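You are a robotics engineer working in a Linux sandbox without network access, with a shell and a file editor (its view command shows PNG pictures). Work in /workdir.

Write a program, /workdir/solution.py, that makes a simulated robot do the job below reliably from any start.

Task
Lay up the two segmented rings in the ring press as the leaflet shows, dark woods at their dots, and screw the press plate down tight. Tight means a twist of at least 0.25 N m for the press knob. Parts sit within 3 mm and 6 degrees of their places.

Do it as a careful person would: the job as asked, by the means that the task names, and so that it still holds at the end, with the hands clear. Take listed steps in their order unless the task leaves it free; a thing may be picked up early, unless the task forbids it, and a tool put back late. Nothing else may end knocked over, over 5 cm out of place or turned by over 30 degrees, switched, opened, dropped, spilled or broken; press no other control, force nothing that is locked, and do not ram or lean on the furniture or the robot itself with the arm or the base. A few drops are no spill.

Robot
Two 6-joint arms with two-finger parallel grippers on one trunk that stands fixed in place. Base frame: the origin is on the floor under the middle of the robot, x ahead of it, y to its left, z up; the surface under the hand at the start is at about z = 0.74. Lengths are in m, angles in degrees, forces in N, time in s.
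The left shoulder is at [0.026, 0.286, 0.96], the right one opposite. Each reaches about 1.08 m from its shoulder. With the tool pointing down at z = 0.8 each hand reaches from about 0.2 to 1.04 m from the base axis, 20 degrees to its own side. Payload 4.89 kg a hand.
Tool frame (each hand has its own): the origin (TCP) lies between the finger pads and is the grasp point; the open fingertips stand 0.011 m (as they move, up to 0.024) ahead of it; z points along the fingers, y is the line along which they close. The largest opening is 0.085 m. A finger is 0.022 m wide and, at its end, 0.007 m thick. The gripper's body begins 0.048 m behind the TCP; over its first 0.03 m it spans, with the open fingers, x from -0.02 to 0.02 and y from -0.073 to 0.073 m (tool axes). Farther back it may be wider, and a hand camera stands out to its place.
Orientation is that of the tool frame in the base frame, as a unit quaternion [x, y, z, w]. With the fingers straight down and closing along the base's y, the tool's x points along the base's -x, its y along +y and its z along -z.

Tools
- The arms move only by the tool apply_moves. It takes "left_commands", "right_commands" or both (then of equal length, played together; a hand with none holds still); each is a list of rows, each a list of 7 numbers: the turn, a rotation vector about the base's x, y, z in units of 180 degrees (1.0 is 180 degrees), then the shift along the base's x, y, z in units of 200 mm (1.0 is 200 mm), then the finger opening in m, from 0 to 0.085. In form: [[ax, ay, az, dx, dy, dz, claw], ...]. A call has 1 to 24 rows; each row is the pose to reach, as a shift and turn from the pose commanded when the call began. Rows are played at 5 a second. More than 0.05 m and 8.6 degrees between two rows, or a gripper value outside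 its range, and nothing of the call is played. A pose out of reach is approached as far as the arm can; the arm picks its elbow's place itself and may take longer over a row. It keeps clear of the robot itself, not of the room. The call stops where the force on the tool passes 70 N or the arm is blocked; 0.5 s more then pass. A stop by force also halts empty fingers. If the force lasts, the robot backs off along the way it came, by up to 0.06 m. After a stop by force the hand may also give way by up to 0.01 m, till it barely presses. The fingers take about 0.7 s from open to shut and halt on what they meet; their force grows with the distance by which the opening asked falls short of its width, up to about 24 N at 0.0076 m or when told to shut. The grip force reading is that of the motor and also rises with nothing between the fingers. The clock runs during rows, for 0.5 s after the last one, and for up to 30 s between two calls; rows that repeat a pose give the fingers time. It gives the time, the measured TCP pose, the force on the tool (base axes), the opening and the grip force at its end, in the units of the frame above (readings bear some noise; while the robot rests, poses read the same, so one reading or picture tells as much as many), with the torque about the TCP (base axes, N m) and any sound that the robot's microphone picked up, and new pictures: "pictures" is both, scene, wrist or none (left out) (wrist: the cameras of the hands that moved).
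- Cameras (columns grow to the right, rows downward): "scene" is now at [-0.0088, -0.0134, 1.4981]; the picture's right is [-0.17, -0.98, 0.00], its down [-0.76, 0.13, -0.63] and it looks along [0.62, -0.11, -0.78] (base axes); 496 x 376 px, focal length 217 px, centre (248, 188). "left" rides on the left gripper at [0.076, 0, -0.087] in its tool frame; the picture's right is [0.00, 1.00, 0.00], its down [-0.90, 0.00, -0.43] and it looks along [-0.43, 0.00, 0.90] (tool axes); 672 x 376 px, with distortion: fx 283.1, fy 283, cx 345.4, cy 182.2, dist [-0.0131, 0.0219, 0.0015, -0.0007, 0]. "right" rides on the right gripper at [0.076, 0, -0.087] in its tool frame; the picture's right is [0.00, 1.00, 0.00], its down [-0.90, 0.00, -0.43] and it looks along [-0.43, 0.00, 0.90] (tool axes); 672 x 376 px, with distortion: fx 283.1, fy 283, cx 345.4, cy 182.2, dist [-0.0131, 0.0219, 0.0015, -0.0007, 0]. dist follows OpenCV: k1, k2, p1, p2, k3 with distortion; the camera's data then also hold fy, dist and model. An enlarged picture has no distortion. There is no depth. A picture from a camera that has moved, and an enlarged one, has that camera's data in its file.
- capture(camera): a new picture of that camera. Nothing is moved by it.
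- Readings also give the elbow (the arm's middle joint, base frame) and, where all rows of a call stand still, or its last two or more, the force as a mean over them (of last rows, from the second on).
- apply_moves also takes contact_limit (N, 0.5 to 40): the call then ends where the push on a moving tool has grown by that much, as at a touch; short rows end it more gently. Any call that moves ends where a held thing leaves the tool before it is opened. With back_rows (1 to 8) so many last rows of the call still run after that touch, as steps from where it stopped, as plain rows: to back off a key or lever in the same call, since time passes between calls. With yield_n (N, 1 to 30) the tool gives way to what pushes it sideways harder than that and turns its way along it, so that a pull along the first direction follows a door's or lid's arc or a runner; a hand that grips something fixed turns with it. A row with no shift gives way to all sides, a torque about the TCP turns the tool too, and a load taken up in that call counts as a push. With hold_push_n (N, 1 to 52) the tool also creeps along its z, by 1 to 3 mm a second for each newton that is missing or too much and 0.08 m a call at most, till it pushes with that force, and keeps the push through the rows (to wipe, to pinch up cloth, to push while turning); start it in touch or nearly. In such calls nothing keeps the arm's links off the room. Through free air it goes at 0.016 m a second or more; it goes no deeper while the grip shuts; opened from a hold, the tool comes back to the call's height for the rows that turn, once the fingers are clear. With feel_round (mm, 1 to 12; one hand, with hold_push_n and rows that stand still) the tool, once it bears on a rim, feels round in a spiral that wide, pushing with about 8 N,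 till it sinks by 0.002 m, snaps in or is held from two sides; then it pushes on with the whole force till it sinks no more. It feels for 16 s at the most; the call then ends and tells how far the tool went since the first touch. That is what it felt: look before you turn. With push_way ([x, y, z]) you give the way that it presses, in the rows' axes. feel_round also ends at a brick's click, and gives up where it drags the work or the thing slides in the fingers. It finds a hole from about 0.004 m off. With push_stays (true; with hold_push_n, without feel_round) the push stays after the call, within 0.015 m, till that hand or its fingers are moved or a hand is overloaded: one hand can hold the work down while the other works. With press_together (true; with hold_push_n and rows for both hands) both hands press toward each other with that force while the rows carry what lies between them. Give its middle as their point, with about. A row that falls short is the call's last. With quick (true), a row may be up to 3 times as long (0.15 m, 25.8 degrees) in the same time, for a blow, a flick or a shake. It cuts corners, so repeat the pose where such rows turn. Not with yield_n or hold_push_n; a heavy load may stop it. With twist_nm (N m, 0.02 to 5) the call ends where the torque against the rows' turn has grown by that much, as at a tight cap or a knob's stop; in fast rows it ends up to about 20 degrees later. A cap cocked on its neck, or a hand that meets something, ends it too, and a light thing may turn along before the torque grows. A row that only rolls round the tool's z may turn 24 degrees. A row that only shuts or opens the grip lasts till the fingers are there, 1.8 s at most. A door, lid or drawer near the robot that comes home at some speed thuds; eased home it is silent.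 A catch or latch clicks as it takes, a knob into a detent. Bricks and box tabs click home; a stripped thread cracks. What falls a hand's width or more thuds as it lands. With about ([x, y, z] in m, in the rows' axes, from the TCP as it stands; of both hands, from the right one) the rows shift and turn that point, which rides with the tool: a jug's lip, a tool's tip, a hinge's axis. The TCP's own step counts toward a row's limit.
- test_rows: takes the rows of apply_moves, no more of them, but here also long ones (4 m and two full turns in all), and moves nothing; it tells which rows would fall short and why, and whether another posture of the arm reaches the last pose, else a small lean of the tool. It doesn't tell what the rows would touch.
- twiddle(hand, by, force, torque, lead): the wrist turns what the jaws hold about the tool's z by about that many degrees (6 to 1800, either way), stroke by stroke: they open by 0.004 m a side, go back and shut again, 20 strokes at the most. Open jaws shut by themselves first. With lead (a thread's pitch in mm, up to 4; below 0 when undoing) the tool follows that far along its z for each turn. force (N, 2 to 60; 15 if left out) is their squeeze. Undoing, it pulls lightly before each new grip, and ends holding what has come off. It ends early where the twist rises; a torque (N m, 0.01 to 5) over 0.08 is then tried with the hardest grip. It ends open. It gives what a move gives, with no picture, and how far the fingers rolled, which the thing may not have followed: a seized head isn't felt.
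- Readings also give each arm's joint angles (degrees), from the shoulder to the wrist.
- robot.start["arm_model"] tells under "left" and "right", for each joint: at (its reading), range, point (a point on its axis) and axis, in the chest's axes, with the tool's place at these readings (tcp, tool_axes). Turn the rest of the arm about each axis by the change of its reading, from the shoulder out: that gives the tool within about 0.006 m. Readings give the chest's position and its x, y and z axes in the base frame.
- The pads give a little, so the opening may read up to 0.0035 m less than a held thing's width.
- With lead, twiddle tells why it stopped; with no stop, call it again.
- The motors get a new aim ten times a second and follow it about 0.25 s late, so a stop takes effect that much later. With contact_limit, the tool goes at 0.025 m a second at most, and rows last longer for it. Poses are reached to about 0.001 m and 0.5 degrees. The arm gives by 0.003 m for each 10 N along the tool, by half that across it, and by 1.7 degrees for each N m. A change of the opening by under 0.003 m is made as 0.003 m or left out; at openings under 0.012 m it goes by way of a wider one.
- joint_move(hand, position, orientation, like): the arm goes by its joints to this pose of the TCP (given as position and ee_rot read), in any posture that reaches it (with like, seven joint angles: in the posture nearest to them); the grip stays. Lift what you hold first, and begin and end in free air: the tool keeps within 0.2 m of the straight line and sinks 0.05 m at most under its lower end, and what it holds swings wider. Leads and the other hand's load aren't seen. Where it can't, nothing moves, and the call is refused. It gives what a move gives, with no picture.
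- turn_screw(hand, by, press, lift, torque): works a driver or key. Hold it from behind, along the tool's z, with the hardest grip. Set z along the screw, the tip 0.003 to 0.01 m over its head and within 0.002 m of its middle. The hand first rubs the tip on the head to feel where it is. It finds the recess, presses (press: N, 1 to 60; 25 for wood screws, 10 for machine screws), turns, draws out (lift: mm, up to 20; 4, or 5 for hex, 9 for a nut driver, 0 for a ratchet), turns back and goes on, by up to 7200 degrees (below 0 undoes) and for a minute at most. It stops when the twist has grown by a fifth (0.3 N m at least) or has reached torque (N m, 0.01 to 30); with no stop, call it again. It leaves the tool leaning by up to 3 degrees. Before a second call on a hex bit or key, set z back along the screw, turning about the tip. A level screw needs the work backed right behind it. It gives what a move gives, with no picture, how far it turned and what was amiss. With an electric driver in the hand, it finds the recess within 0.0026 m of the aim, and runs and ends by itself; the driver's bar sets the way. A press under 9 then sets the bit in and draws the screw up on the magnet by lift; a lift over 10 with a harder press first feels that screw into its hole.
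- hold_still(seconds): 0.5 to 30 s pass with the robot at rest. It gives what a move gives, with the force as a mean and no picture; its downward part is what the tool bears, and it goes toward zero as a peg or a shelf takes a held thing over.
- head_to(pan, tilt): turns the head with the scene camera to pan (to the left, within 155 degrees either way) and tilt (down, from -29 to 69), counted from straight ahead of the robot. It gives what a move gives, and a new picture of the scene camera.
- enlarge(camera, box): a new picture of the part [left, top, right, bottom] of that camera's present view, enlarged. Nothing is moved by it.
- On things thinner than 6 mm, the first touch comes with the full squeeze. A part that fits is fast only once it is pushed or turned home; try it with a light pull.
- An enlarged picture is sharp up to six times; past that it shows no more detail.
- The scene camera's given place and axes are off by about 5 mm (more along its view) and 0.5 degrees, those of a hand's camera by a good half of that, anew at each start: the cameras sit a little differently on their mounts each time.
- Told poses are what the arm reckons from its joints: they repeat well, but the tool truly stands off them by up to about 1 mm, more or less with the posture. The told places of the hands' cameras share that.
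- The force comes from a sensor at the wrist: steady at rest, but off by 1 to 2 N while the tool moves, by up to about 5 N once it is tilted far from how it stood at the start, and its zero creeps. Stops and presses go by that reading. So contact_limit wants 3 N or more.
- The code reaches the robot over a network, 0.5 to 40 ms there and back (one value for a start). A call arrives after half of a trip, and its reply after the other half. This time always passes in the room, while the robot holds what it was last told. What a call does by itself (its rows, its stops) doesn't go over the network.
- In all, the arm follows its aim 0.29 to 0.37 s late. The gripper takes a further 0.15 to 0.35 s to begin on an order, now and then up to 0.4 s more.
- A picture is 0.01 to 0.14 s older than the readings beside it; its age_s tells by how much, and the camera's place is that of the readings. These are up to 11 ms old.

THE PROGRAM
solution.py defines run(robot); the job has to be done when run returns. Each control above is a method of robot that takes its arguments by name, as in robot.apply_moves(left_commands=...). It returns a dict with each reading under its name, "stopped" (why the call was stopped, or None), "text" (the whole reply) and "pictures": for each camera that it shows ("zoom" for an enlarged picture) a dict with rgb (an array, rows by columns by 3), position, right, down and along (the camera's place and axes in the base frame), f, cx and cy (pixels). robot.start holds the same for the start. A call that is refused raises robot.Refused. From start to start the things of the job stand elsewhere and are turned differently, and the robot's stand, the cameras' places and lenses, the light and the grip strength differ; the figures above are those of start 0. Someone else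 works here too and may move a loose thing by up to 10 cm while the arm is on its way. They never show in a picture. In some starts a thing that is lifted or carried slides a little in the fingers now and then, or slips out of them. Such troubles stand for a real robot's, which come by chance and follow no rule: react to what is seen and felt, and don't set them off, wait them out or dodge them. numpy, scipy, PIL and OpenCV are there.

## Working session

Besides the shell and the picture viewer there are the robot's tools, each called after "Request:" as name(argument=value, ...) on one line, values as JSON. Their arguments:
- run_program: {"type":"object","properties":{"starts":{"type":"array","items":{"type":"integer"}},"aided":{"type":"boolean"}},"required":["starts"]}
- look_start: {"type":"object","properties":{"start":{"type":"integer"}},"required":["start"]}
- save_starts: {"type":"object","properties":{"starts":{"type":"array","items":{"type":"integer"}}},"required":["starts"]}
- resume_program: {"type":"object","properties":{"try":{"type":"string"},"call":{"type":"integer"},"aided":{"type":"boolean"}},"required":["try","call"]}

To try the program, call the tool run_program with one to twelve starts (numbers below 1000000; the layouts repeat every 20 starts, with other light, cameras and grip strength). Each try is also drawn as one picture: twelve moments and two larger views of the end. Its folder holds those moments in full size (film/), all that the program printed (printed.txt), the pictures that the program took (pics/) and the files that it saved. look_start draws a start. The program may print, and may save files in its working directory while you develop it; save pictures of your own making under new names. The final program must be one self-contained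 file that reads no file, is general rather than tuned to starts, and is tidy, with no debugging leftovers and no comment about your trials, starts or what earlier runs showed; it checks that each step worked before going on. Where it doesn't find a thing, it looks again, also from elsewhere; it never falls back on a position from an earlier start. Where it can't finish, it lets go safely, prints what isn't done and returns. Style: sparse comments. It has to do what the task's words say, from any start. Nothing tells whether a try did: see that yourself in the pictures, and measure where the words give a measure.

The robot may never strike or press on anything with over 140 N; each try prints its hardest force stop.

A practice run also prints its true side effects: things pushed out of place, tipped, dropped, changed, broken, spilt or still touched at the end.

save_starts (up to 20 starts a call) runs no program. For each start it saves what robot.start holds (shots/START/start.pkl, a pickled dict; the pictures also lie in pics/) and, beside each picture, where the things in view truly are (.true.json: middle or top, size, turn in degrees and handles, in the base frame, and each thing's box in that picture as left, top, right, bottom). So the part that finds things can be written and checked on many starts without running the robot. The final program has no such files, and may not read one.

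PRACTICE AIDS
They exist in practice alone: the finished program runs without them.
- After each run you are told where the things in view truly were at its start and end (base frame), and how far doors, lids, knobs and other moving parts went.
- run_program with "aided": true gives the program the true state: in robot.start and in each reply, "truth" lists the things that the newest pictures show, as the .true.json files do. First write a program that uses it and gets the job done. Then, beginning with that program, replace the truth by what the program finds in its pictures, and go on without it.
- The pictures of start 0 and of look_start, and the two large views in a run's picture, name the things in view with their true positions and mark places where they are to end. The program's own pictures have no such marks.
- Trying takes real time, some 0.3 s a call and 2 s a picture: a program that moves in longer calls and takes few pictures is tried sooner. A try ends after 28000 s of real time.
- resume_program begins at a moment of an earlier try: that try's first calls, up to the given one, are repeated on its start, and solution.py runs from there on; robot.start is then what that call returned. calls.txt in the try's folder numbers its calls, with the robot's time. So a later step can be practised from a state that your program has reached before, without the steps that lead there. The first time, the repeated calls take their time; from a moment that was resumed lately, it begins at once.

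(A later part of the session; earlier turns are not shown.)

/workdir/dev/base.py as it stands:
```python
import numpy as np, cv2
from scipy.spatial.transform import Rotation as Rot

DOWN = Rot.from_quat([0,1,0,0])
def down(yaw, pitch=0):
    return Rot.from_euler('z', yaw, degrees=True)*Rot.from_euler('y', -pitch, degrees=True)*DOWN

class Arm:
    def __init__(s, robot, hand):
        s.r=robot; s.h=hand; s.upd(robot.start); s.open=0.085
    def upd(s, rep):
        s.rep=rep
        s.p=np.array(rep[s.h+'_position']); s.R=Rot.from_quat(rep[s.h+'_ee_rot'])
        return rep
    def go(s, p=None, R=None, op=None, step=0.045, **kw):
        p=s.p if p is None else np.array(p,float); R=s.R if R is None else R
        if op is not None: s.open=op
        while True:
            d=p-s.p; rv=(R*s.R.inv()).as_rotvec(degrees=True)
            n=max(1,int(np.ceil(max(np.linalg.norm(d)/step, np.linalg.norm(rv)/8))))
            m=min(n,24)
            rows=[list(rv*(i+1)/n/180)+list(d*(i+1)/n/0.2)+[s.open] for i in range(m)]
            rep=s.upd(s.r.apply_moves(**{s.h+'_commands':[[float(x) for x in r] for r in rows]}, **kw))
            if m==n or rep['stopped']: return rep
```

Request:
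run_program(starts=[0])

```text
start 0: the program ran to its end; ended at 3 s after 16 calls; force stops 0; side effects: none; picture: runs/004_start0/film.png
truly, at the start (base frame, m): walnut segment middle [0.517, -0.292, 0.75], turned 1.0 degrees; walnut segment middle [0.732, -0.389, 0.75], turned 177.0 degrees; walnut segment middle [0.601, 0.159, 0.75], turned 179.0 degrees; walnut segment middle [0.602, -0.342, 0.75], turned 169.0 degrees; maple segment middle [0.484, 0.013, 0.75], turned -23.0 degrees; maple segment middle [0.672, 0.165, 0.75], turned -159.0 degrees; maple segment middle [0.431, -0.251, 0.75], turned 115.0 degrees; maple segment middle [0.424, 0.07, 0.75], turned -8.0 degrees; purpleheart segment middle [0.661, 0.073, 0.75], turned 173.0 degrees; purpleheart segment middle [0.678, -0.276, 0.75], turned -1.0 degrees; purpleheart segment middle [0.614, -0.272, 0.75], turned -129.0 degrees; purpleheart segment middle [0.781, -0.395, 0.75], turned 179.0 degrees; cherry segment middle [0.584, 0.074, 0.75], turned -173.0 degrees; cherry segment middle [0.819, -0.149, 0.75], turned -15.0 degrees; cherry segment middle [0.73, 0.069, 0.75], turned 103.0 degrees; cherry segment middle [0.738, 0.175, 0.75], turned -10.0 degrees
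truly, at the end (base frame, m): walnut segment middle [0.517, -0.292, 0.75], turned 1.0 degrees; walnut segment middle [0.732, -0.389, 0.75], turned 177.0 degrees; walnut segment middle [0.601, 0.159, 0.75], turned 179.0 degrees; walnut segment middle [0.602, -0.342, 0.75], turned 169.0 degrees; maple segment middle [0.484, 0.013, 0.75], turned -23.0 degrees; maple segment middle [0.672, 0.165, 0.75], turned -159.0 degrees; maple segment middle [0.431, -0.251, 0.75], turned 115.0 degrees; maple segment middle [0.424, 0.07, 0.75], turned -8.0 degrees; purpleheart segment middle [0.661, 0.073, 0.75], turned 173.0 degrees; purpleheart segment middle [0.678, -0.276, 0.75], turned -1.0 degrees; purpleheart segment middle [0.614, -0.272, 0.75], turned -129.0 degrees; purpleheart segment middle [0.781, -0.395, 0.75], turned 179.0 degrees; cherry segment middle [0.584, 0.074, 0.75], turned -173.0 degrees; cherry segment middle [0.819, -0.149, 0.75], turned -15.0 degrees; cherry segment middle [0.73, 0.069, 0.75], turned 103.0 degrees; cherry segment middle [0.738, 0.175, 0.75], turned -10.0 degrees
t: 2.1
left_position: [0.5372, 0.1588, 1.1208]
left_ee_rot: [0.001, 1.0, 0.0, 0.001]
left_force: [-0.3, -0.4, 0.2]
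left_torque: [0.08, -0.04, -0.02]
left_opening: 0.0853
left_gripper_force: 0.0
left_joint angles: [14.4, 4.8, 0.0, 88.2, 93.1, 90.0, 14.4]
left_elbow: [0.093, 0.404, 1.3839]
right_position: [0.7793, -0.1295, 1.0003]
right_ee_rot: [-0.001, 0.924, -0.001, 0.382]
right_force: [-1.5, 1.0, -1.2]
right_torque: [-0.15, -0.32, -0.14]
right_opening: 0.0853
right_gripper_force: 0.0
right_joint angles: [15.5, 30.1, 0.0, 94.9, 168.9, 101.0, 11.0]
right_elbow: [0.2639, -0.3562, 1.328]
right joints allow a turn about the tool's z of: [160.0, -180.0]
chest position: [0.0001, 0.0002, 0.96]
chest axes: [[1.0, 0.0001, 0.0001], [-0.0001, 1.0, -0.0001], [-0.0001, 0.0001, 1.0]]
head pan, tilt: [-9.9, 50.9]
t: 3.1
left_position: [0.5373, 0.1587, 1.1208]
left_ee_rot: [0.001, 1.0, 0.0, 0.001]
left_force: [-0.4, -0.2, 1.1]
left_torque: [0.06, -0.04, 0.03]
left_opening: 0.0853
left_gripper_force: 0.0
left_joint angles: [14.4, 4.8, 0.0, 88.2, 93.1, 90.0, 14.4]
left_elbow: [0.093, 0.404, 1.3839]
right_position: [0.8007, -0.13, 0.9299]
right_ee_rot: [-0.001, 0.924, -0.001, 0.383]
right_force: [-2.0, 2.0, -1.0]
right_torque: [-0.27, -0.35, -0.23]
right_opening: 0.0853
right_gripper_force: 0.1
right_joint angles: [14.9, 38.1, 0.0, 94.0, 176.3, 100.5, 10.5]
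right_elbow: [0.312, -0.346, 1.294]
right joints allow a turn about the tool's z of: [160.0, -180.0]
chest position: [0.0001, 0.0001, 0.96]
chest axes: [[1.0, 0.0, 0.0], [0.0, 1.0, 0.0], [0.0, 0.0, 1.0]]
head pan, tilt: [-9.9, 50.9]
```

```bash
cd /workdir; ls runs/004_start0/pics | grep png | tr '\n' ' '; python3 -c "
import cv2,glob,numpy as np
f=sorted(glob.glob('runs/004_start0/pics/*.png'))[3:]
im=[cv2.resize(cv2.imread(x),(672,376))[::-1,::-1] for x in f]
cv2.imwrite('pics/a.png',np.vstack([np.hstack(im[0:2]),np.hstack(im[2:4])]))
"
```

```text
000_left.png 000_right.png 000_scene.png 001_right.png 002_zoom.png 003_zoom.png 004_right.png 005_zoom.png 006_zoom.png 007_zoom.png 008_zoom.png 009_zoom.png 010_zoom.png 011_zoom.png 012_zoom.png 013_zoom.png 014_zoom.png 015_zoom.png 016_zoom.png 
```

View /workdir/pics/a.png

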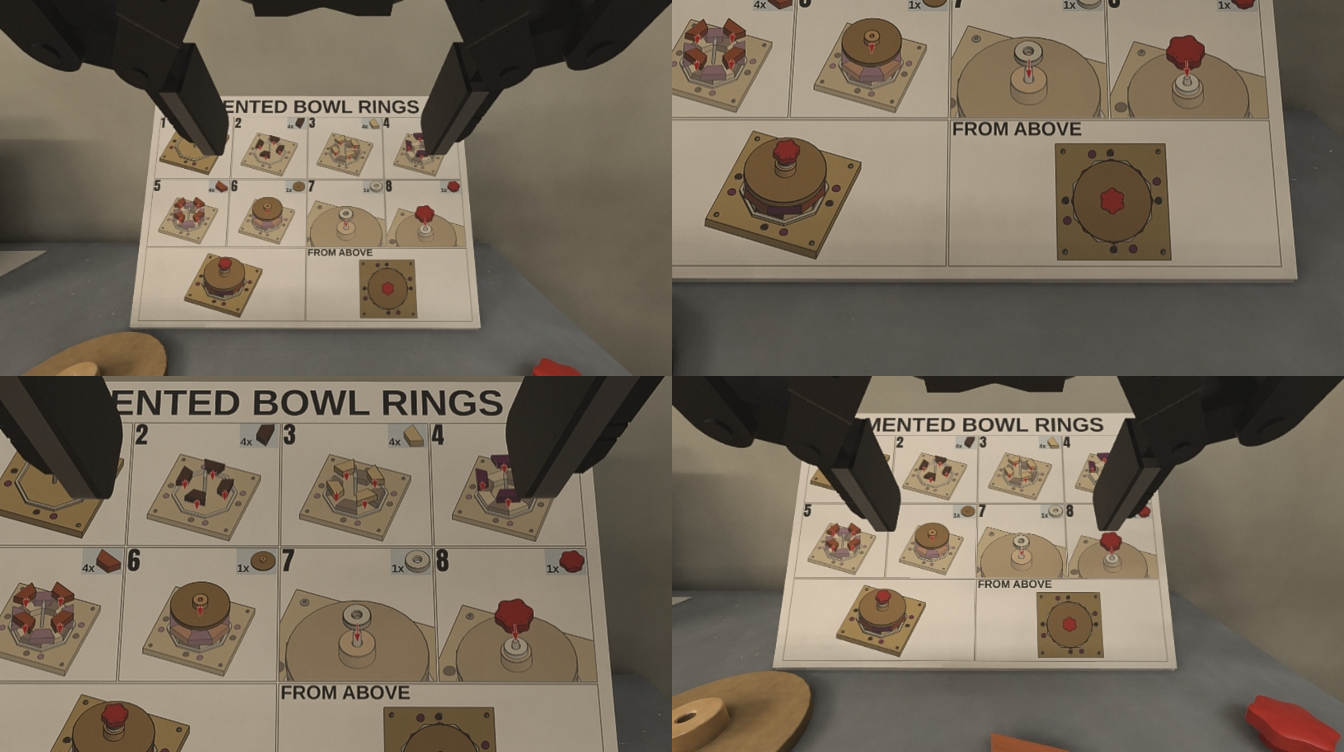

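```bash
cd /workdir; cat dev/base.py > solution.py; cat >> solution.py <<'E'
def proj(p, X):
    d=np.array(X)-p['position']; z=d@p['along']
    return np.array([p['cx']+p['f']*(d@p['right'])/z, p['cy']+p['f']*(d@p['down'])/z])
def zoomat(robot, r, X, w):
    u,v=proj(r['pictures']['right'],X); h=w*376/672
    u=min(max(u,w/2),672-w/2); v=min(max(v,h/2),376-h/2)
    return robot.enlarge(camera='right', box=[int(u-w/2),int(v-h/2),int(u+w/2),int(v+h/2)])
def run(robot):
    a=Arm(robot,'right')
    r=a.go([0.78,-0.13,1.04], down(0,45), pictures='wrist')
    for x in (190,300,410):
        robot.enlarge(camera='right', box=[x,170,x+112,233])
    for x in (200,310,420):
        robot.enlarge(camera='right', box=[x,120,x+112,183])
    P=np.array([0.665,-0.105,0.76])
    for yaw in (0,90,-90):
        R=down(yaw)
        r=a.go(P+[0,0,0.16]-R.apply([0.076-0.43/0.9*0.20,0,0]), R, pictures='wrist'); print(r['text'].split('right_position')[1][:400])
        zoomat(robot,r,P,400)
    R=down(0,40); r=a.go([0.60,-0.105,0.90],R,pictures='wrist'); zoomat(robot,r,P+[0,0,0.04],300)
    a.go(a.p+[0,0,0.05])
    for P in ([0.84,0.03,0.76],[0.86,-0.35,0.75],[0.49,-0.21,0.745]):
        P=np.array(P)
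        for pitch,h in((-25,0.13),(30,0.1)):
            R=down(0,pitch)
            cam=R.apply([0.076,0,-0.087]); al=R.apply([-0.43,0,0.9])
            r=a.go(P-al*(h+0.12)-cam,R,pictures='wrist')
            zoomat(robot,r,P,200 if P[1]>0 else 112)
        a.go([a.p[0],a.p[1],0.95],down(0))
E

```

```text
(no output)
```

Request:
run_program(starts=[0])

```text
start 0: the program ran to its end; ended at 20 s after 31 calls; force stops 0; side effects: none; picture: runs/005_start0/film.png
truly, at the start (base frame, m): walnut segment middle [0.517, -0.292, 0.75], turned 1.0 degrees; walnut segment middle [0.732, -0.389, 0.75], turned 177.0 degrees; walnut segment middle [0.601, 0.159, 0.75], turned 179.0 degrees; walnut segment middle [0.602, -0.342, 0.75], turned 169.0 degrees; maple segment middle [0.484, 0.013, 0.75], turned -23.0 degrees; maple segment middle [0.672, 0.165, 0.75], turned -159.0 degrees; maple segment middle [0.431, -0.251, 0.75], turned 115.0 degrees; maple segment middle [0.424, 0.07, 0.75], turned -8.0 degrees; purpleheart segment middle [0.661, 0.073, 0.75], turned 173.0 degrees; purpleheart segment middle [0.678, -0.276, 0.75], turned -1.0 degrees; purpleheart segment middle [0.614, -0.272, 0.75], turned -129.0 degrees; purpleheart segment middle [0.781, -0.395, 0.75], turned 179.0 degrees; cherry segment middle [0.584, 0.074, 0.75], turned -173.0 degrees; cherry segment middle [0.819, -0.149, 0.75], turned -15.0 degrees; cherry segment middle [0.73, 0.069, 0.75], turned 103.0 degrees; cherry segment middle [0.738, 0.175, 0.75], turned -10.0 degrees
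truly, at the end (base frame, m): walnut segment middle [0.517, -0.292, 0.75], turned 1.0 degrees; walnut segment middle [0.732, -0.389, 0.75], turned 177.0 degrees; walnut segment middle [0.601, 0.159, 0.75], turned 179.0 degrees; walnut segment middle [0.602, -0.342, 0.75], turned 169.0 degrees; maple segment middle [0.484, 0.013, 0.75], turned -23.0 degrees; maple segment middle [0.672, 0.165, 0.75], turned -159.0 degrees; maple segment middle [0.431, -0.251, 0.75], turned 115.0 degrees; maple segment middle [0.424, 0.07, 0.75], turned -8.0 degrees; purpleheart segment middle [0.661, 0.073, 0.75], turned 173.0 degrees; purpleheart segment middle [0.678, -0.276, 0.75], turned -1.0 degrees; purpleheart segment middle [0.614, -0.272, 0.75], turned -129.0 degrees; purpleheart segment middle [0.781, -0.395, 0.75], turned 179.0 degrees; cherry segment middle [0.584, 0.074, 0.75], turned -173.0 degrees; cherry segment middle [0.819, -0.149, 0.75], turned -15.0 degrees; cherry segment middle [0.73, 0.069, 0.75], turned 103.0 degrees; cherry segment middle [0.738, 0.175, 0.75], turned -10.0 degrees
: [0.6453, -0.1045, 0.9202]
right_ee_rot: [0.002, 1.0, 0.001, 0.002]
right_force: [-0.9, -0.1, -0.7]
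right_torque: [0.02, -0.12, -0.01]
right_opening: 0.0853
right_gripper_force: 0.1
right_joint angles: [16.7, 27.9, 0.0, 88.3, 116.4, 89.9, 16.8]
right_elbow: [0.249, -0.356, 1.336]
right joints allow a turn about the tool's z of: [150.0, -190.0]
chest position: [0.0001, 0.0001, 0.96]
chest axes: [[
: [0.6653, -0.1251, 0.92]
right_ee_rot: [0.708, -0.707, -0.002, 0.002]
right_force: [-1.0, -0.6, -0.2]
right_torque: [0.08, -0.14, 0.0]
right_opening: 0.0853
right_gripper_force: 0.1
right_joint angles: [14.5, 29.2, 0.0, 86.3, 115.1, 89.9, -75.6]
right_elbow: [0.259, -0.3611, 1.331]
right joints allow a turn about the tool's z of: [250.0, -100.0]
chest position: [0.0001, 0.0001, 0.96]
chest axes: 
: [0.6649, -0.1013, 0.9196]
right_ee_rot: [0.995, 0.105, -0.002, 0.002]
right_force: [-0.7, -1.1, -0.2]
right_torque: [0.15, -0.1, 0.0]
right_opening: 0.0853
right_gripper_force: 0.1
right_joint angles: [16.5, 30.5, 0.0, 84.2, 114.5, 90.2, -175.4]
right_elbow: [0.2651, -0.3519, 1.326]
right hand out of reach, approached as far as the arm can: row 14 (row 14: joint 6 at its end (1 is at the shoulde
```

```bash
cd /workdir; cat > dev/mont.py <<'E'
import cv2,sys,numpy as np
def mont(files,out,cols=2,flip=False,size=(672,376)):
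    im=[cv2.resize(cv2.imread(x) if isinstance(x,str) else x,size,interpolation=cv2.INTER_AREA) for x in files]
    if flip: im=[i[::-1,::-1] for i in im]
    while len(im)%cols: im.append(np.zeros_like(im[0]))
    cv2.imwrite(out,np.vstack([np.hstack(im[i:i+cols]) for i in range(0,len(im),cols)]))
if __name__=='__main__':
    mont(sys.argv[3:],sys.argv[1],int(sys.argv[2]))
E
ls runs/005_start0/pics | grep png | tr '\n' ' '; python3 -c "
import sys;sys.path.insert(0,'dev')
from mont import *
import glob
f=sorted(glob.glob('runs/005_start0/pics/*.png'))[3:]
mont(f[1:7],'pics/a.png',2,True)
mont(f[7:15],'pics/b.png',2)
mont(f[16::2],'pics/c.png',2)
"
```

```text
000_left.png 000_right.png 000_scene.png 001_right.png 002_zoom.png 003_zoom.png 004_zoom.png 005_zoom.png 006_zoom.png 007_zoom.png 008_right.png 009_zoom.png 010_right.png 012_zoom.png 013_right.png 014_zoom.png 015_right.png 016_zoom.png 019_right.png 020_zoom.png 021_right.png 022_zoom.png 024_right.png 025_zoom.png 026_right.png 027_zoom.png 030_right.png 031_zoom.png 032_right.png 033_zoom.png 
```

View /workdir/pics/a.png

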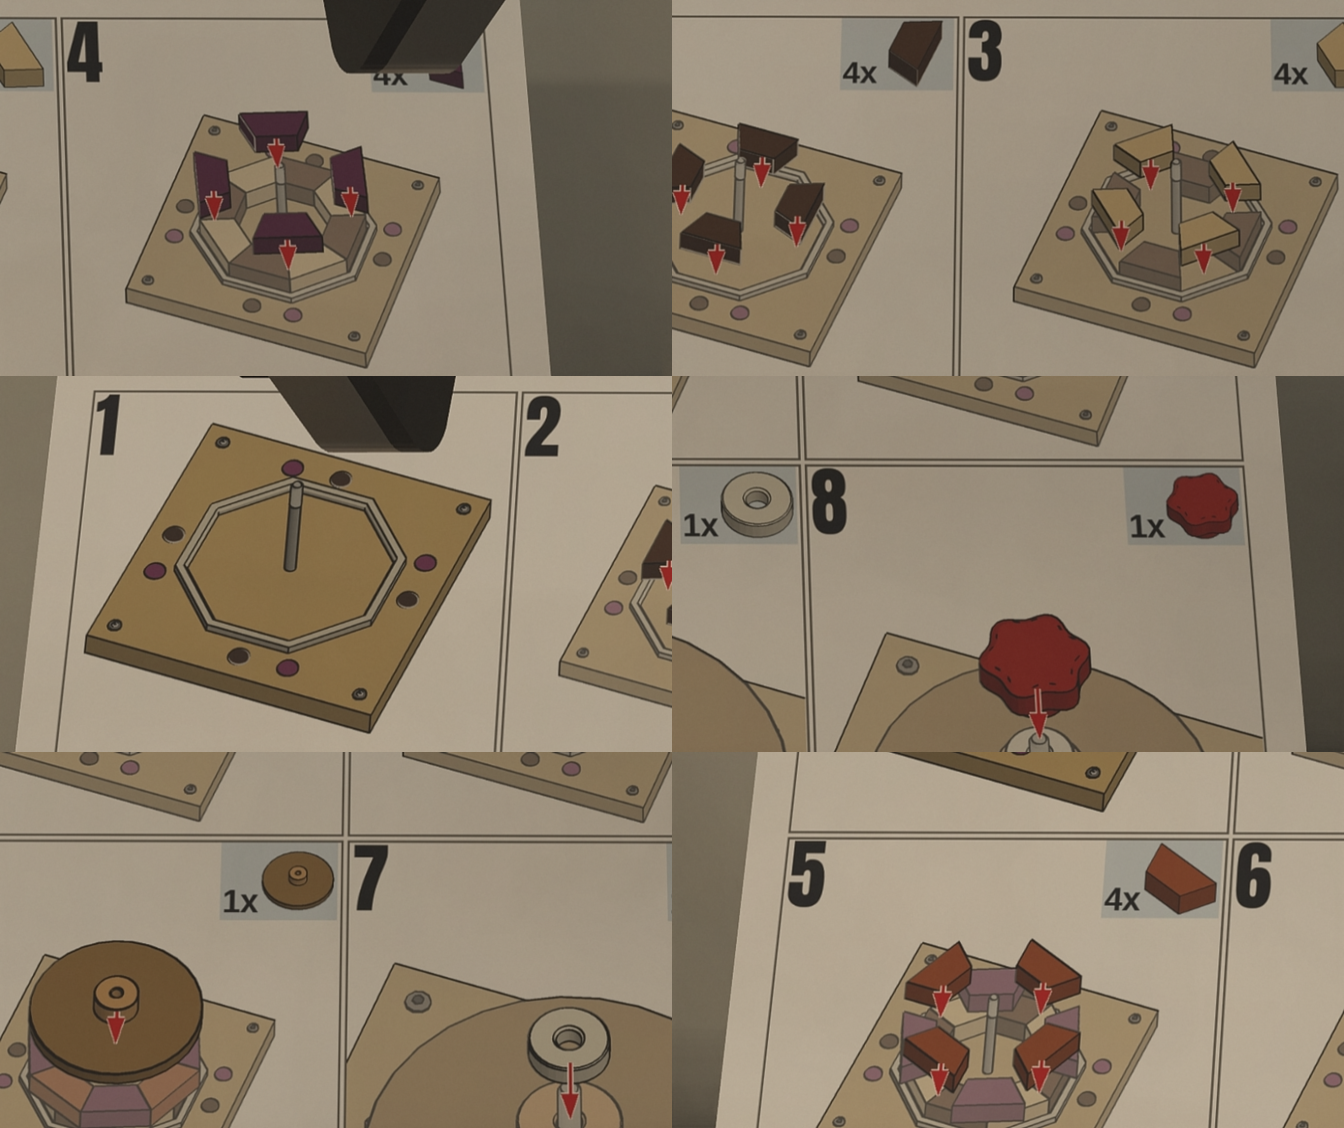

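View /workdir/pics/b.png

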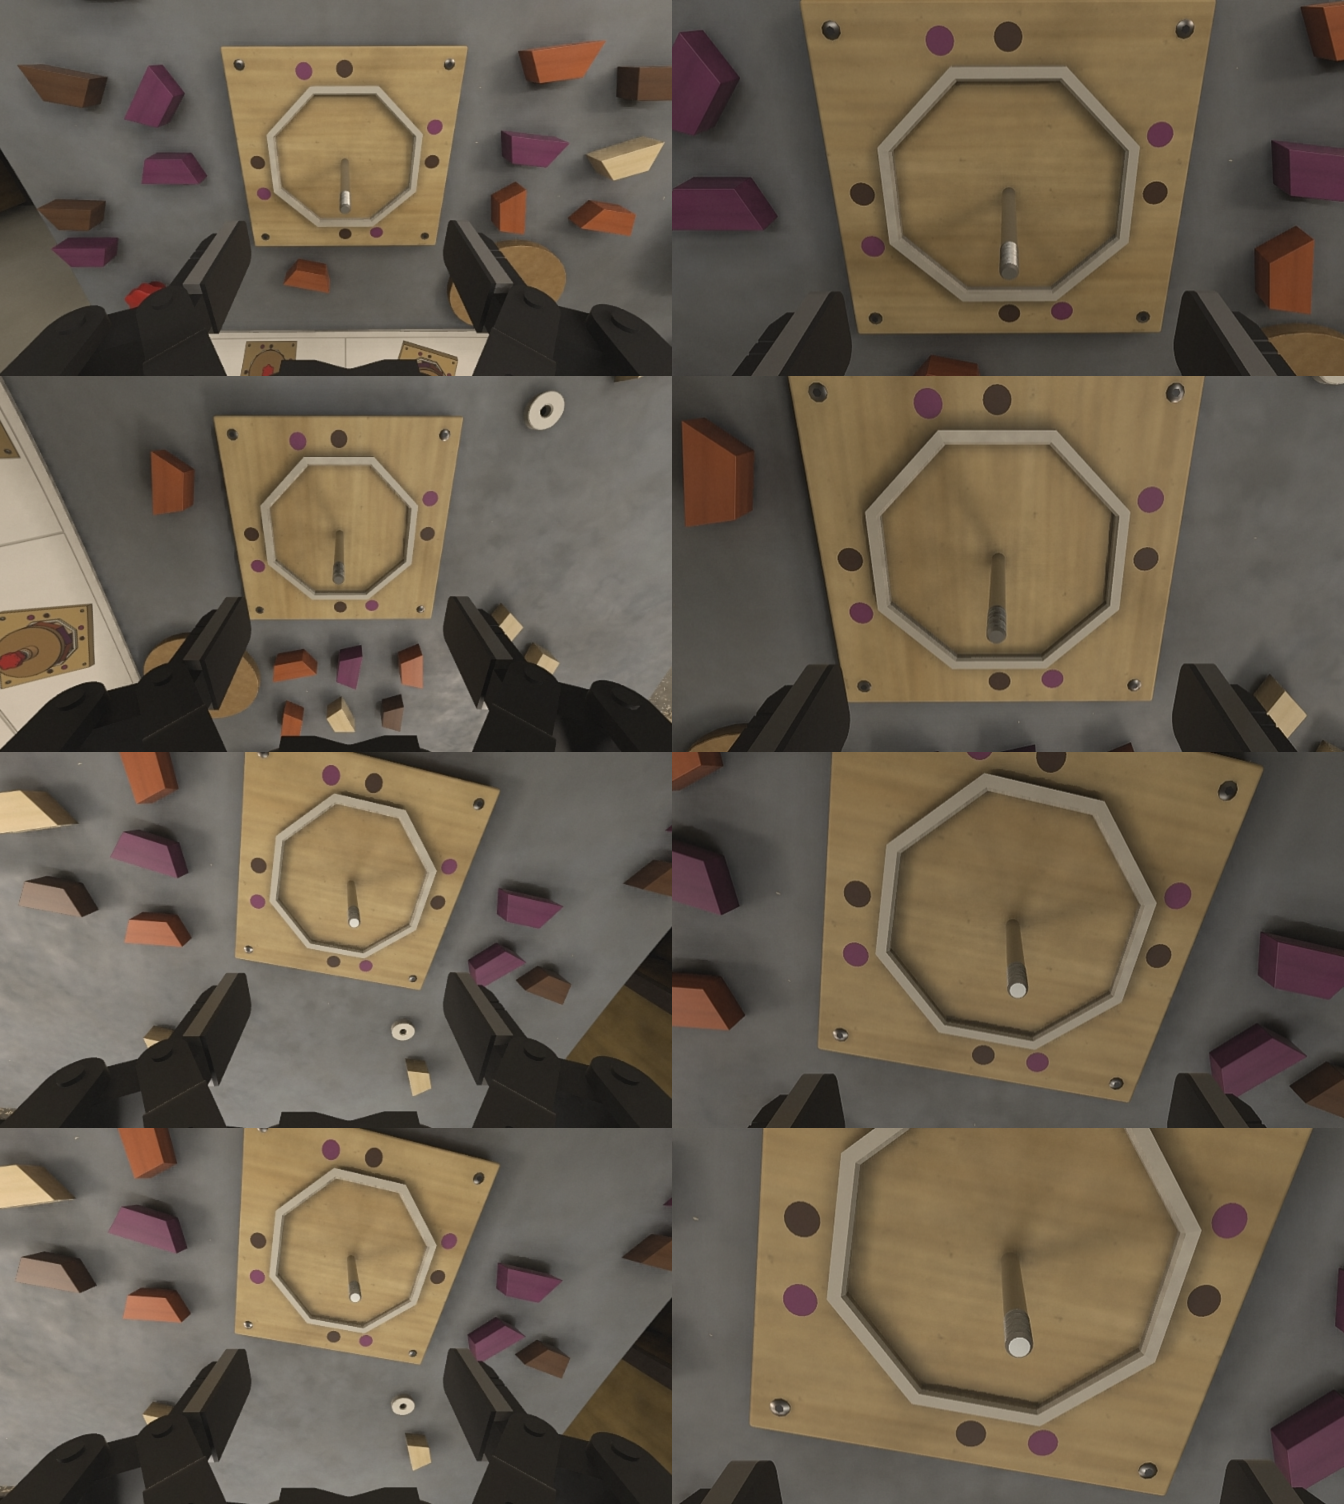

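View /workdir/pics/c.png

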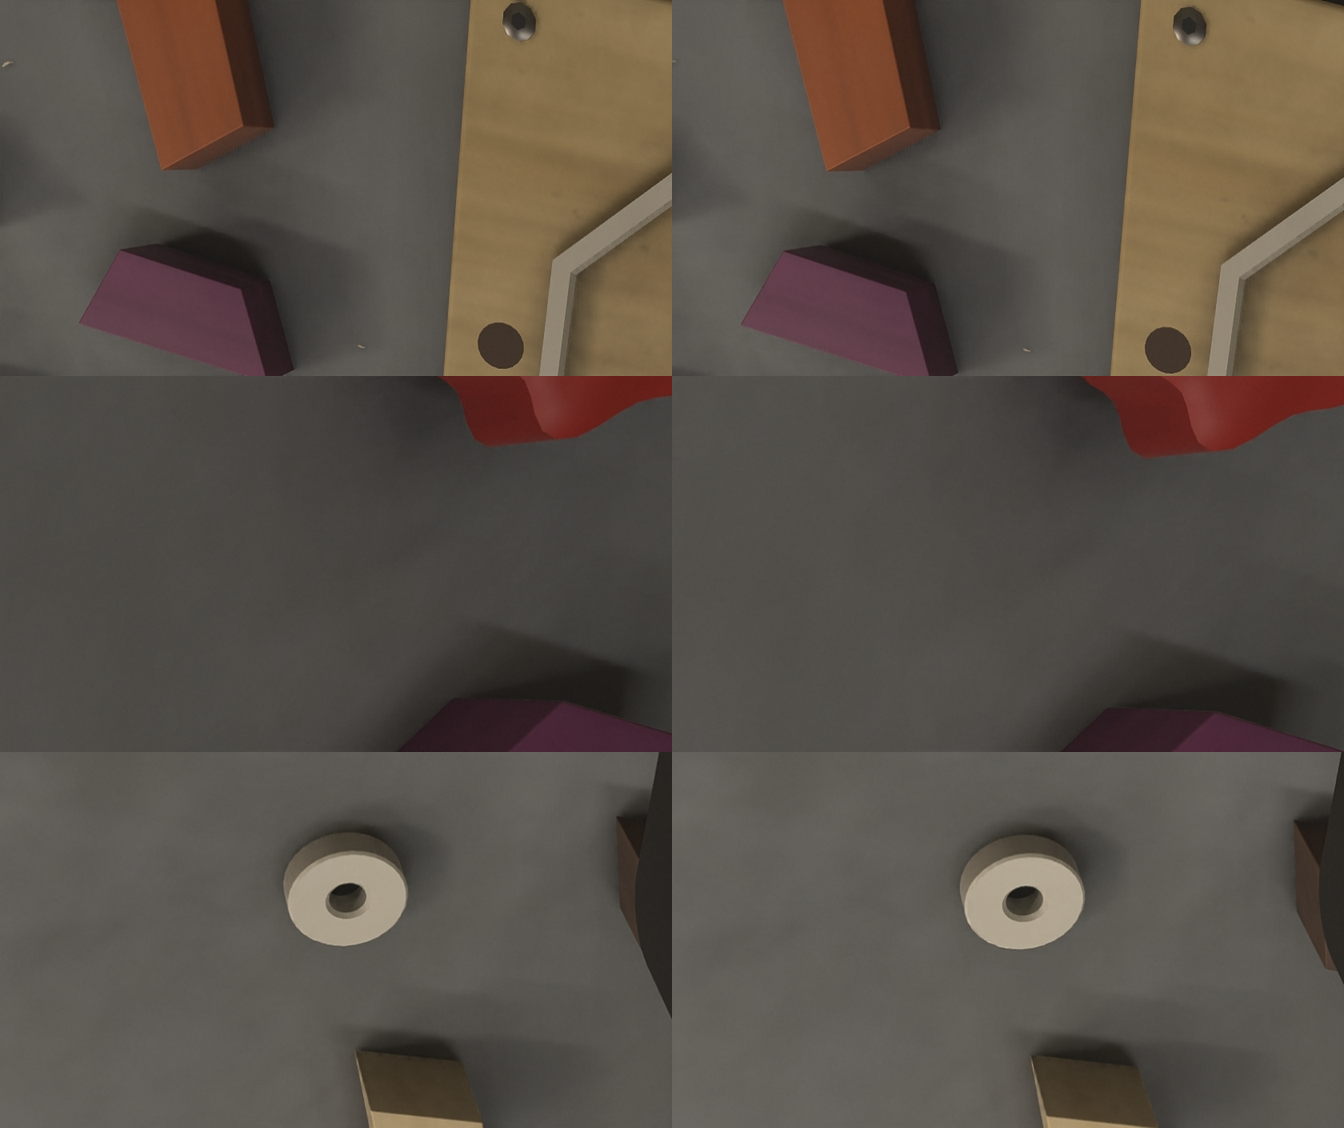

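```bash
cd /workdir; python3 - <<'E'
import json,numpy as np
for s in range(20):
    T={}
    for c in ('scene','left','right'):
        for t in json.load(open(f'shots/{s}/pics/000_{c}.true.json'))['things']:
            T[(t['name'],tuple(t['centre']))]=t
    P=np.array([k[1] for k in T])
    D=np.linalg.norm(P[:,None]-P[None],axis=2)+np.eye(len(P))
    print(s,len(T),P.min(0),P.max(0),'mind %.3f'%D.min(),set(tuple(t['size']) for t in T.values()),set(t['tilt'] for t in T.values()), set(k[0] for k in T)-{'walnut segment','maple segment','cherry segment','purpleheart segment'})
E
cat > dev/base.py <<'E'
import numpy as np, cv2
from scipy.spatial.transform import Rotation as Rot

DOWN = Rot.from_quat([0,1,0,0])
def down(yaw, pitch=0):
    return Rot.from_euler('z', yaw, degrees=True)*Rot.from_euler('y', -pitch, degrees=True)*DOWN

class Arm:
    def __init__(s, robot, hand):
        s.r=robot; s.h=hand; s.upd(robot.start); s.open=0.085; s.yaw=0; s.pitch=0
    def upd(s, rep):
        s.rep=rep
        s.p=np.array(rep[s.h+'_position']); s.R=Rot.from_quat(rep[s.h+'_ee_rot'])
        return rep
    def go(s, p=None, yaw=None, pitch=None, op=None, step=0.045, **kw):
        p=s.p if p is None else np.array(p,float)
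        yaw=s.yaw if yaw is None else yaw; pitch=s.pitch if pitch is None else pitch
        if op is not None: s.open=op
        p0,y0,t0=s.p,s.yaw,s.pitch
        n=max(1,int(np.ceil(max(np.linalg.norm(p-p0)/step, np.hypot(yaw-y0,pitch-t0)/7.5))))
        for k in range(0,n,20):
            rows=[]
            for i in range(k,min(n,k+20)):
                f=(i+1)/n
                rv=(down(y0+f*(yaw-y0),t0+f*(pitch-t0))*s.R.inv()).as_rotvec(degrees=True)
                rows.append([float(x) for x in list(rv/180)+list((p0+f*(p-p0)-s.p)/0.2)+[s.open]])
            k2=dict(kw)
            if k+20<n: k2.pop('pictures',None)
            rep=s.upd(s.r.apply_moves(**{s.h+'_commands':rows}, **k2))
            if rep['stopped']: print('stopped',rep['stopped']); break
        s.yaw,s.pitch=yaw,pitch
        return rep
def proj(p, X):
    d=np.array(X)-p['position']; z=d@p['along']
    return np.array([p['cx']+p['f']*(d@p['right'])/z, p['cy']+p['f']*(d@p['down'])/z])
def zoomat(robot, r, X, w, cam='right'):
    u,v=proj(r['pictures'][cam],X); h=w*376/672
    u=min(max(u,w/2),672-w/2); v=min(max(v,h/2),376-h/2)
    return robot.enlarge(camera=cam, box=[int(u-w/2),int(v-h/2),int(u+w/2),int(v+h/2)])
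def view(a,P,yaw,pitch,dist,**kw):
    R=down(yaw,pitch)
    cam=R.apply([0.076,0,-0.087]); al=R.apply([-0.35,0,0.937])
    p=np.array(P)-al*dist-cam
    print('view',p.round(3))
    return a.go(p,yaw,pitch,pictures='wrist')
E
cat dev/base.py > solution.py; cat >> solution.py <<'E'
def run(robot):
    a=Arm(robot,'right'); l=Arm(robot,'left')
    l.go([0.45,0.45,1.1])
    P=np.array([0.665,-0.105,0.78])
    for yaw,pitch,d in ((0,-25,0.26),(90,-25,0.26),(-90,-25,0.26),(-90,30,0.28),(0,30,0.28),(90,30,0.28),(0,50,0.28)):
        if pitch==50: a.go(a.p+[0,0,0.05],0)
        r=view(a,P+[0,0,0.02*(pitch>0)],yaw,pitch,d); zoomat(robot,r,P,400)
    a.go(a.p+[0,0,0.1],0,0)
    for P in ([0.83,0.05,0.76],[0.85,-0.34,0.75],[0.50,-0.21,0.745]):
        P=np.array(P)
        for yaw,pitch,d in((0,-25,0.27),(0,20,0.25),(-50 if P[1]>0 else 30,45,0.33)):
            r=view(a,P,yaw,pitch,d)
            zoomat(robot,r,P,250 if P[1]>0 else 112)
        a.go([a.p[0],a.p[1],0.98],0,0)
E
```

```text
0 16 [ 0.424 -0.395  0.75 ] [0.819 0.175 0.75 ] mind 0.049 {(0.026, 0.056, 0.02), (0.026, 0.051, 0.02)} {0} set()
1 16 [ 0.391 -0.224  0.75 ] [0.785 0.35  0.75 ] mind 0.068 {(0.026, 0.056, 0.02), (0.026, 0.051, 0.02)} {0} set()
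2 16 [ 0.353 -0.217  0.75 ] [0.84  0.335 0.75 ] mind 0.055 {(0.026, 0.056, 0.02), (0.026, 0.051, 0.02)} {0} set()
3 16 [ 0.564 -0.324  0.75 ] [0.926 0.246 0.75 ] mind 0.055 {(0.026, 0.056, 0.02), (0.026, 0.051, 0.02)} {0} set()
4 16 [ 0.585 -0.243  0.75 ] [0.892 0.342 0.75 ] mind 0.046 {(0.026, 0.056, 0.02), (0.026, 0.051, 0.02)} {0} set()
5 16 [ 0.322 -0.265  0.75 ] [0.799 0.285 0.75 ] mind 0.062 {(0.026, 0.056, 0.02), (0.026, 0.051, 0.02)} {0} set()
6 16 [ 0.399 -0.298  0.75 ] [0.784 0.31  0.75 ] mind 0.063 {(0.026, 0.056, 0.02), (0.026, 0.051, 0.02)} {0} set()
7 16 [ 0.47  -0.197  0.75 ] [0.856 0.424 0.75 ] mind 0.064 {(0.026, 0.056, 0.02), (0.026, 0.051, 0.02)} {0} set()
8 16 [ 0.602 -0.232  0.75 ] [0.894 0.374 0.75 ] mind 0.066 {(0.026, 0.056, 0.02), (0.026, 0.051, 0.02)} {0} set()
9 16 [ 0.438 -0.322  0.75 ] [0.856 0.189 0.75 ] mind 0.062 {(0.026, 0.056, 0.02), (0.026, 0.051, 0.02)} {0} set()
10 16 [ 0.412 -0.245  0.75 ] [0.775 0.367 0.75 ] mind 0.057 {(0.026, 0.056, 0.02), (0.026, 0.051, 0.02)} {0} set()
11 16 [ 0.363 -0.324  0.75 ] [0.802 0.266 0.75 ] mind 0.066 {(0.026, 0.056, 0.02), (0.026, 0.051, 0.02)} {0} set()
12 16 [ 0.491 -0.174  0.75 ] [0.819 0.361 0.75 ] mind 0.059 {(0.026, 0.056, 0.02), (0.026, 0.051, 0.02)} {0} set()
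13 16 [ 0.419 -0.231  0.75 ] [0.815 0.36  0.75 ] mind 0.054 {(0.026, 0.056, 0.02), (0.026, 0.051, 0.02)} {0} set()
14 16 [ 0.404 -0.339  0.75 ] [0.846 0.233 0.75 ] mind 0.061 {(0.026, 0.056, 0.02), (0.026, 0.051, 0.02)} {0} set()
15 16 [ 0.537 -0.328  0.75 ] [0.948 0.288 0.75 ] mind 0.053 {(0.026, 0.056, 0.02), (0.026, 0.051, 0.02)} {0} set()
16 16 [ 0.47  -0.241  0.75 ] [0.867 0.363 0.75 ] mind 0.064 {(0.026, 0.056, 0.02), (0.026, 0.051, 0.02)} {0} set()
17 16 [ 0.447 -0.292  0.75 ] [0.786 0.372 0.75 ] mind 0.051 {(0.026, 0.056, 0.02), (0.026, 0.051, 0.02)} {0} set()
18 16 [ 0.39 -0.3   0.75] [0.77  0.277 0.75 ] mind 0.062 {(0.026, 0.056, 0.02), (0.026, 0.051, 0.02)} {0} set()
19 16 [ 0.418 -0.402  0.75 ] [0.859 0.221 0.75 ] mind 0.057 {(0.026, 0.056, 0.02), (0.026, 0.051, 0.02)} {0} set()
```

Request:
run_program(starts=[0])

```text
start 0: the program crashed; ended at 54 s after 39 calls; force stops 0; side effects: none; picture: runs/006_start0/film.png
truly, at the start (base frame, m): walnut segment middle [0.517, -0.292, 0.75], turned 1.0 degrees; walnut segment middle [0.732, -0.389, 0.75], turned 177.0 degrees; walnut segment middle [0.601, 0.159, 0.75], turned 179.0 degrees; walnut segment middle [0.602, -0.342, 0.75], turned 169.0 degrees; maple segment middle [0.484, 0.013, 0.75], turned -23.0 degrees; maple segment middle [0.672, 0.165, 0.75], turned -159.0 degrees; maple segment middle [0.431, -0.251, 0.75], turned 115.0 degrees; maple segment middle [0.424, 0.07, 0.75], turned -8.0 degrees; purpleheart segment middle [0.661, 0.073, 0.75], turned 173.0 degrees; purpleheart segment middle [0.678, -0.276, 0.75], turned -1.0 degrees; purpleheart segment middle [0.614, -0.272, 0.75], turned -129.0 degrees; purpleheart segment middle [0.781, -0.395, 0.75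], turned 179.0 degrees; cherry segment middle [0.584, 0.074, 0.75], turned -173.0 degrees; cherry segment middle [0.819, -0.149, 0.75], turned -15.0 degrees; cherry segment middle [0.73, 0.069, 0.75], turned 103.0 degrees; cherry segment middle [0.738, 0.175, 0.75], turned -10.0 degrees
truly, at the end (base frame, m): walnut segment middle [0.517, -0.292, 0.75], turned 1.0 degrees; walnut segment middle [0.732, -0.389, 0.75], turned 177.0 degrees; walnut segment middle [0.601, 0.159, 0.75], turned 179.0 degrees; walnut segment middle [0.602, -0.342, 0.75], turned 169.0 degrees; maple segment middle [0.484, 0.013, 0.75], turned -23.0 degrees; maple segment middle [0.672, 0.165, 0.75], turned -159.0 degrees; maple segment middle [0.431, -0.251, 0.75], turned 115.0 degrees; maple segment middle [0.424, 0.07, 0.75], turned -8.0 degrees; purpleheart segment middle [0.661, 0.073, 0.75], turned 173.0 degrees; purpleheart segment middle [0.678, -0.276, 0.75], turned -1.0 degrees; purpleheart segment middle [0.614, -0.272, 0.75], turned -129.0 degrees; purpleheart segment middle [0.781, -0.395, 0.75], turned 179.0 degrees; cherry segment middle [0.584, 0.074, 0.75], turned -173.0 degrees; cherry segment middle [0.819, -0.149, 0.75], turned -15.0 degrees; cherry segment middle [0.73, 0.069, 0.75], turned 103.0 degrees; cherry segment middle [0.738, 0.175, 0.75], turned -10.0 degrees
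view [ 0.718 -0.105  0.928]
view [ 0.665 -0.052  0.928]
view [ 0.665 -0.158  0.928]
view [0.665 0.002 0.941]
view [ 0.558 -0.105  0.941]
view [ 0.665 -0.212  0.941]
view [ 0.517 -0.105  0.896]
view [0.883 0.05  0.918]
view [0.769 0.05  0.894]
view [0.711 0.192 0.889]
view [ 0.903 -0.34   0.908]
view [ 0.789 -0.34   0.884]
view [ 0.69  -0.433  0.879]
view [ 0.553 -0.21   0.903]
view [ 0.439 -0.21   0.879]
view [ 0.34  -0.303  0.874]
Traceback (most recent call last):
  File "solution.py", line 59, in run
    a.go([a.p[0],a.p[1],0.98],0,0)
    ~~~~^^^^^^^^^^^^^^^^^^^^^^^^^^
  File "solution.py", line 29, in go
    rep=s.upd(s.r.apply_moves(**{s.h+'_commands':rows}, **k2))
              ~~~~~~~~~~~~~~~^^^^^^^^^^^^^^^^^^^^^^^^^^^^^^^^
Refused: row 1 steps farther than a row can; nothing moved
```

```bash
cd /workdir; ls runs/006_start0/pics | grep png | tr '\n' ' '; python3 -c "
import sys;sys.path.insert(0,'dev')
from mont import *
import glob
f=sorted(glob.glob('runs/006_start0/pics/*zoom.png'))
mont(f[:7],'pics/a.png',2)
mont(f[7:],'pics/b.png',3)
"
```

```text
000_left.png 000_right.png 000_scene.png 002_right.png 003_zoom.png 004_right.png 006_zoom.png 008_right.png 010_zoom.png 011_right.png 012_zoom.png 013_right.png 015_zoom.png 016_right.png 017_zoom.png 020_right.png 021_zoom.png 023_right.png 025_zoom.png 026_right.png 027_zoom.png 028_right.png 029_zoom.png 032_right.png 033_zoom.png 034_right.png 036_zoom.png 037_right.png 038_zoom.png 040_right.png 042_zoom.png 043_right.png 044_zoom.png 045_right.png 046_zoom.png 
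```

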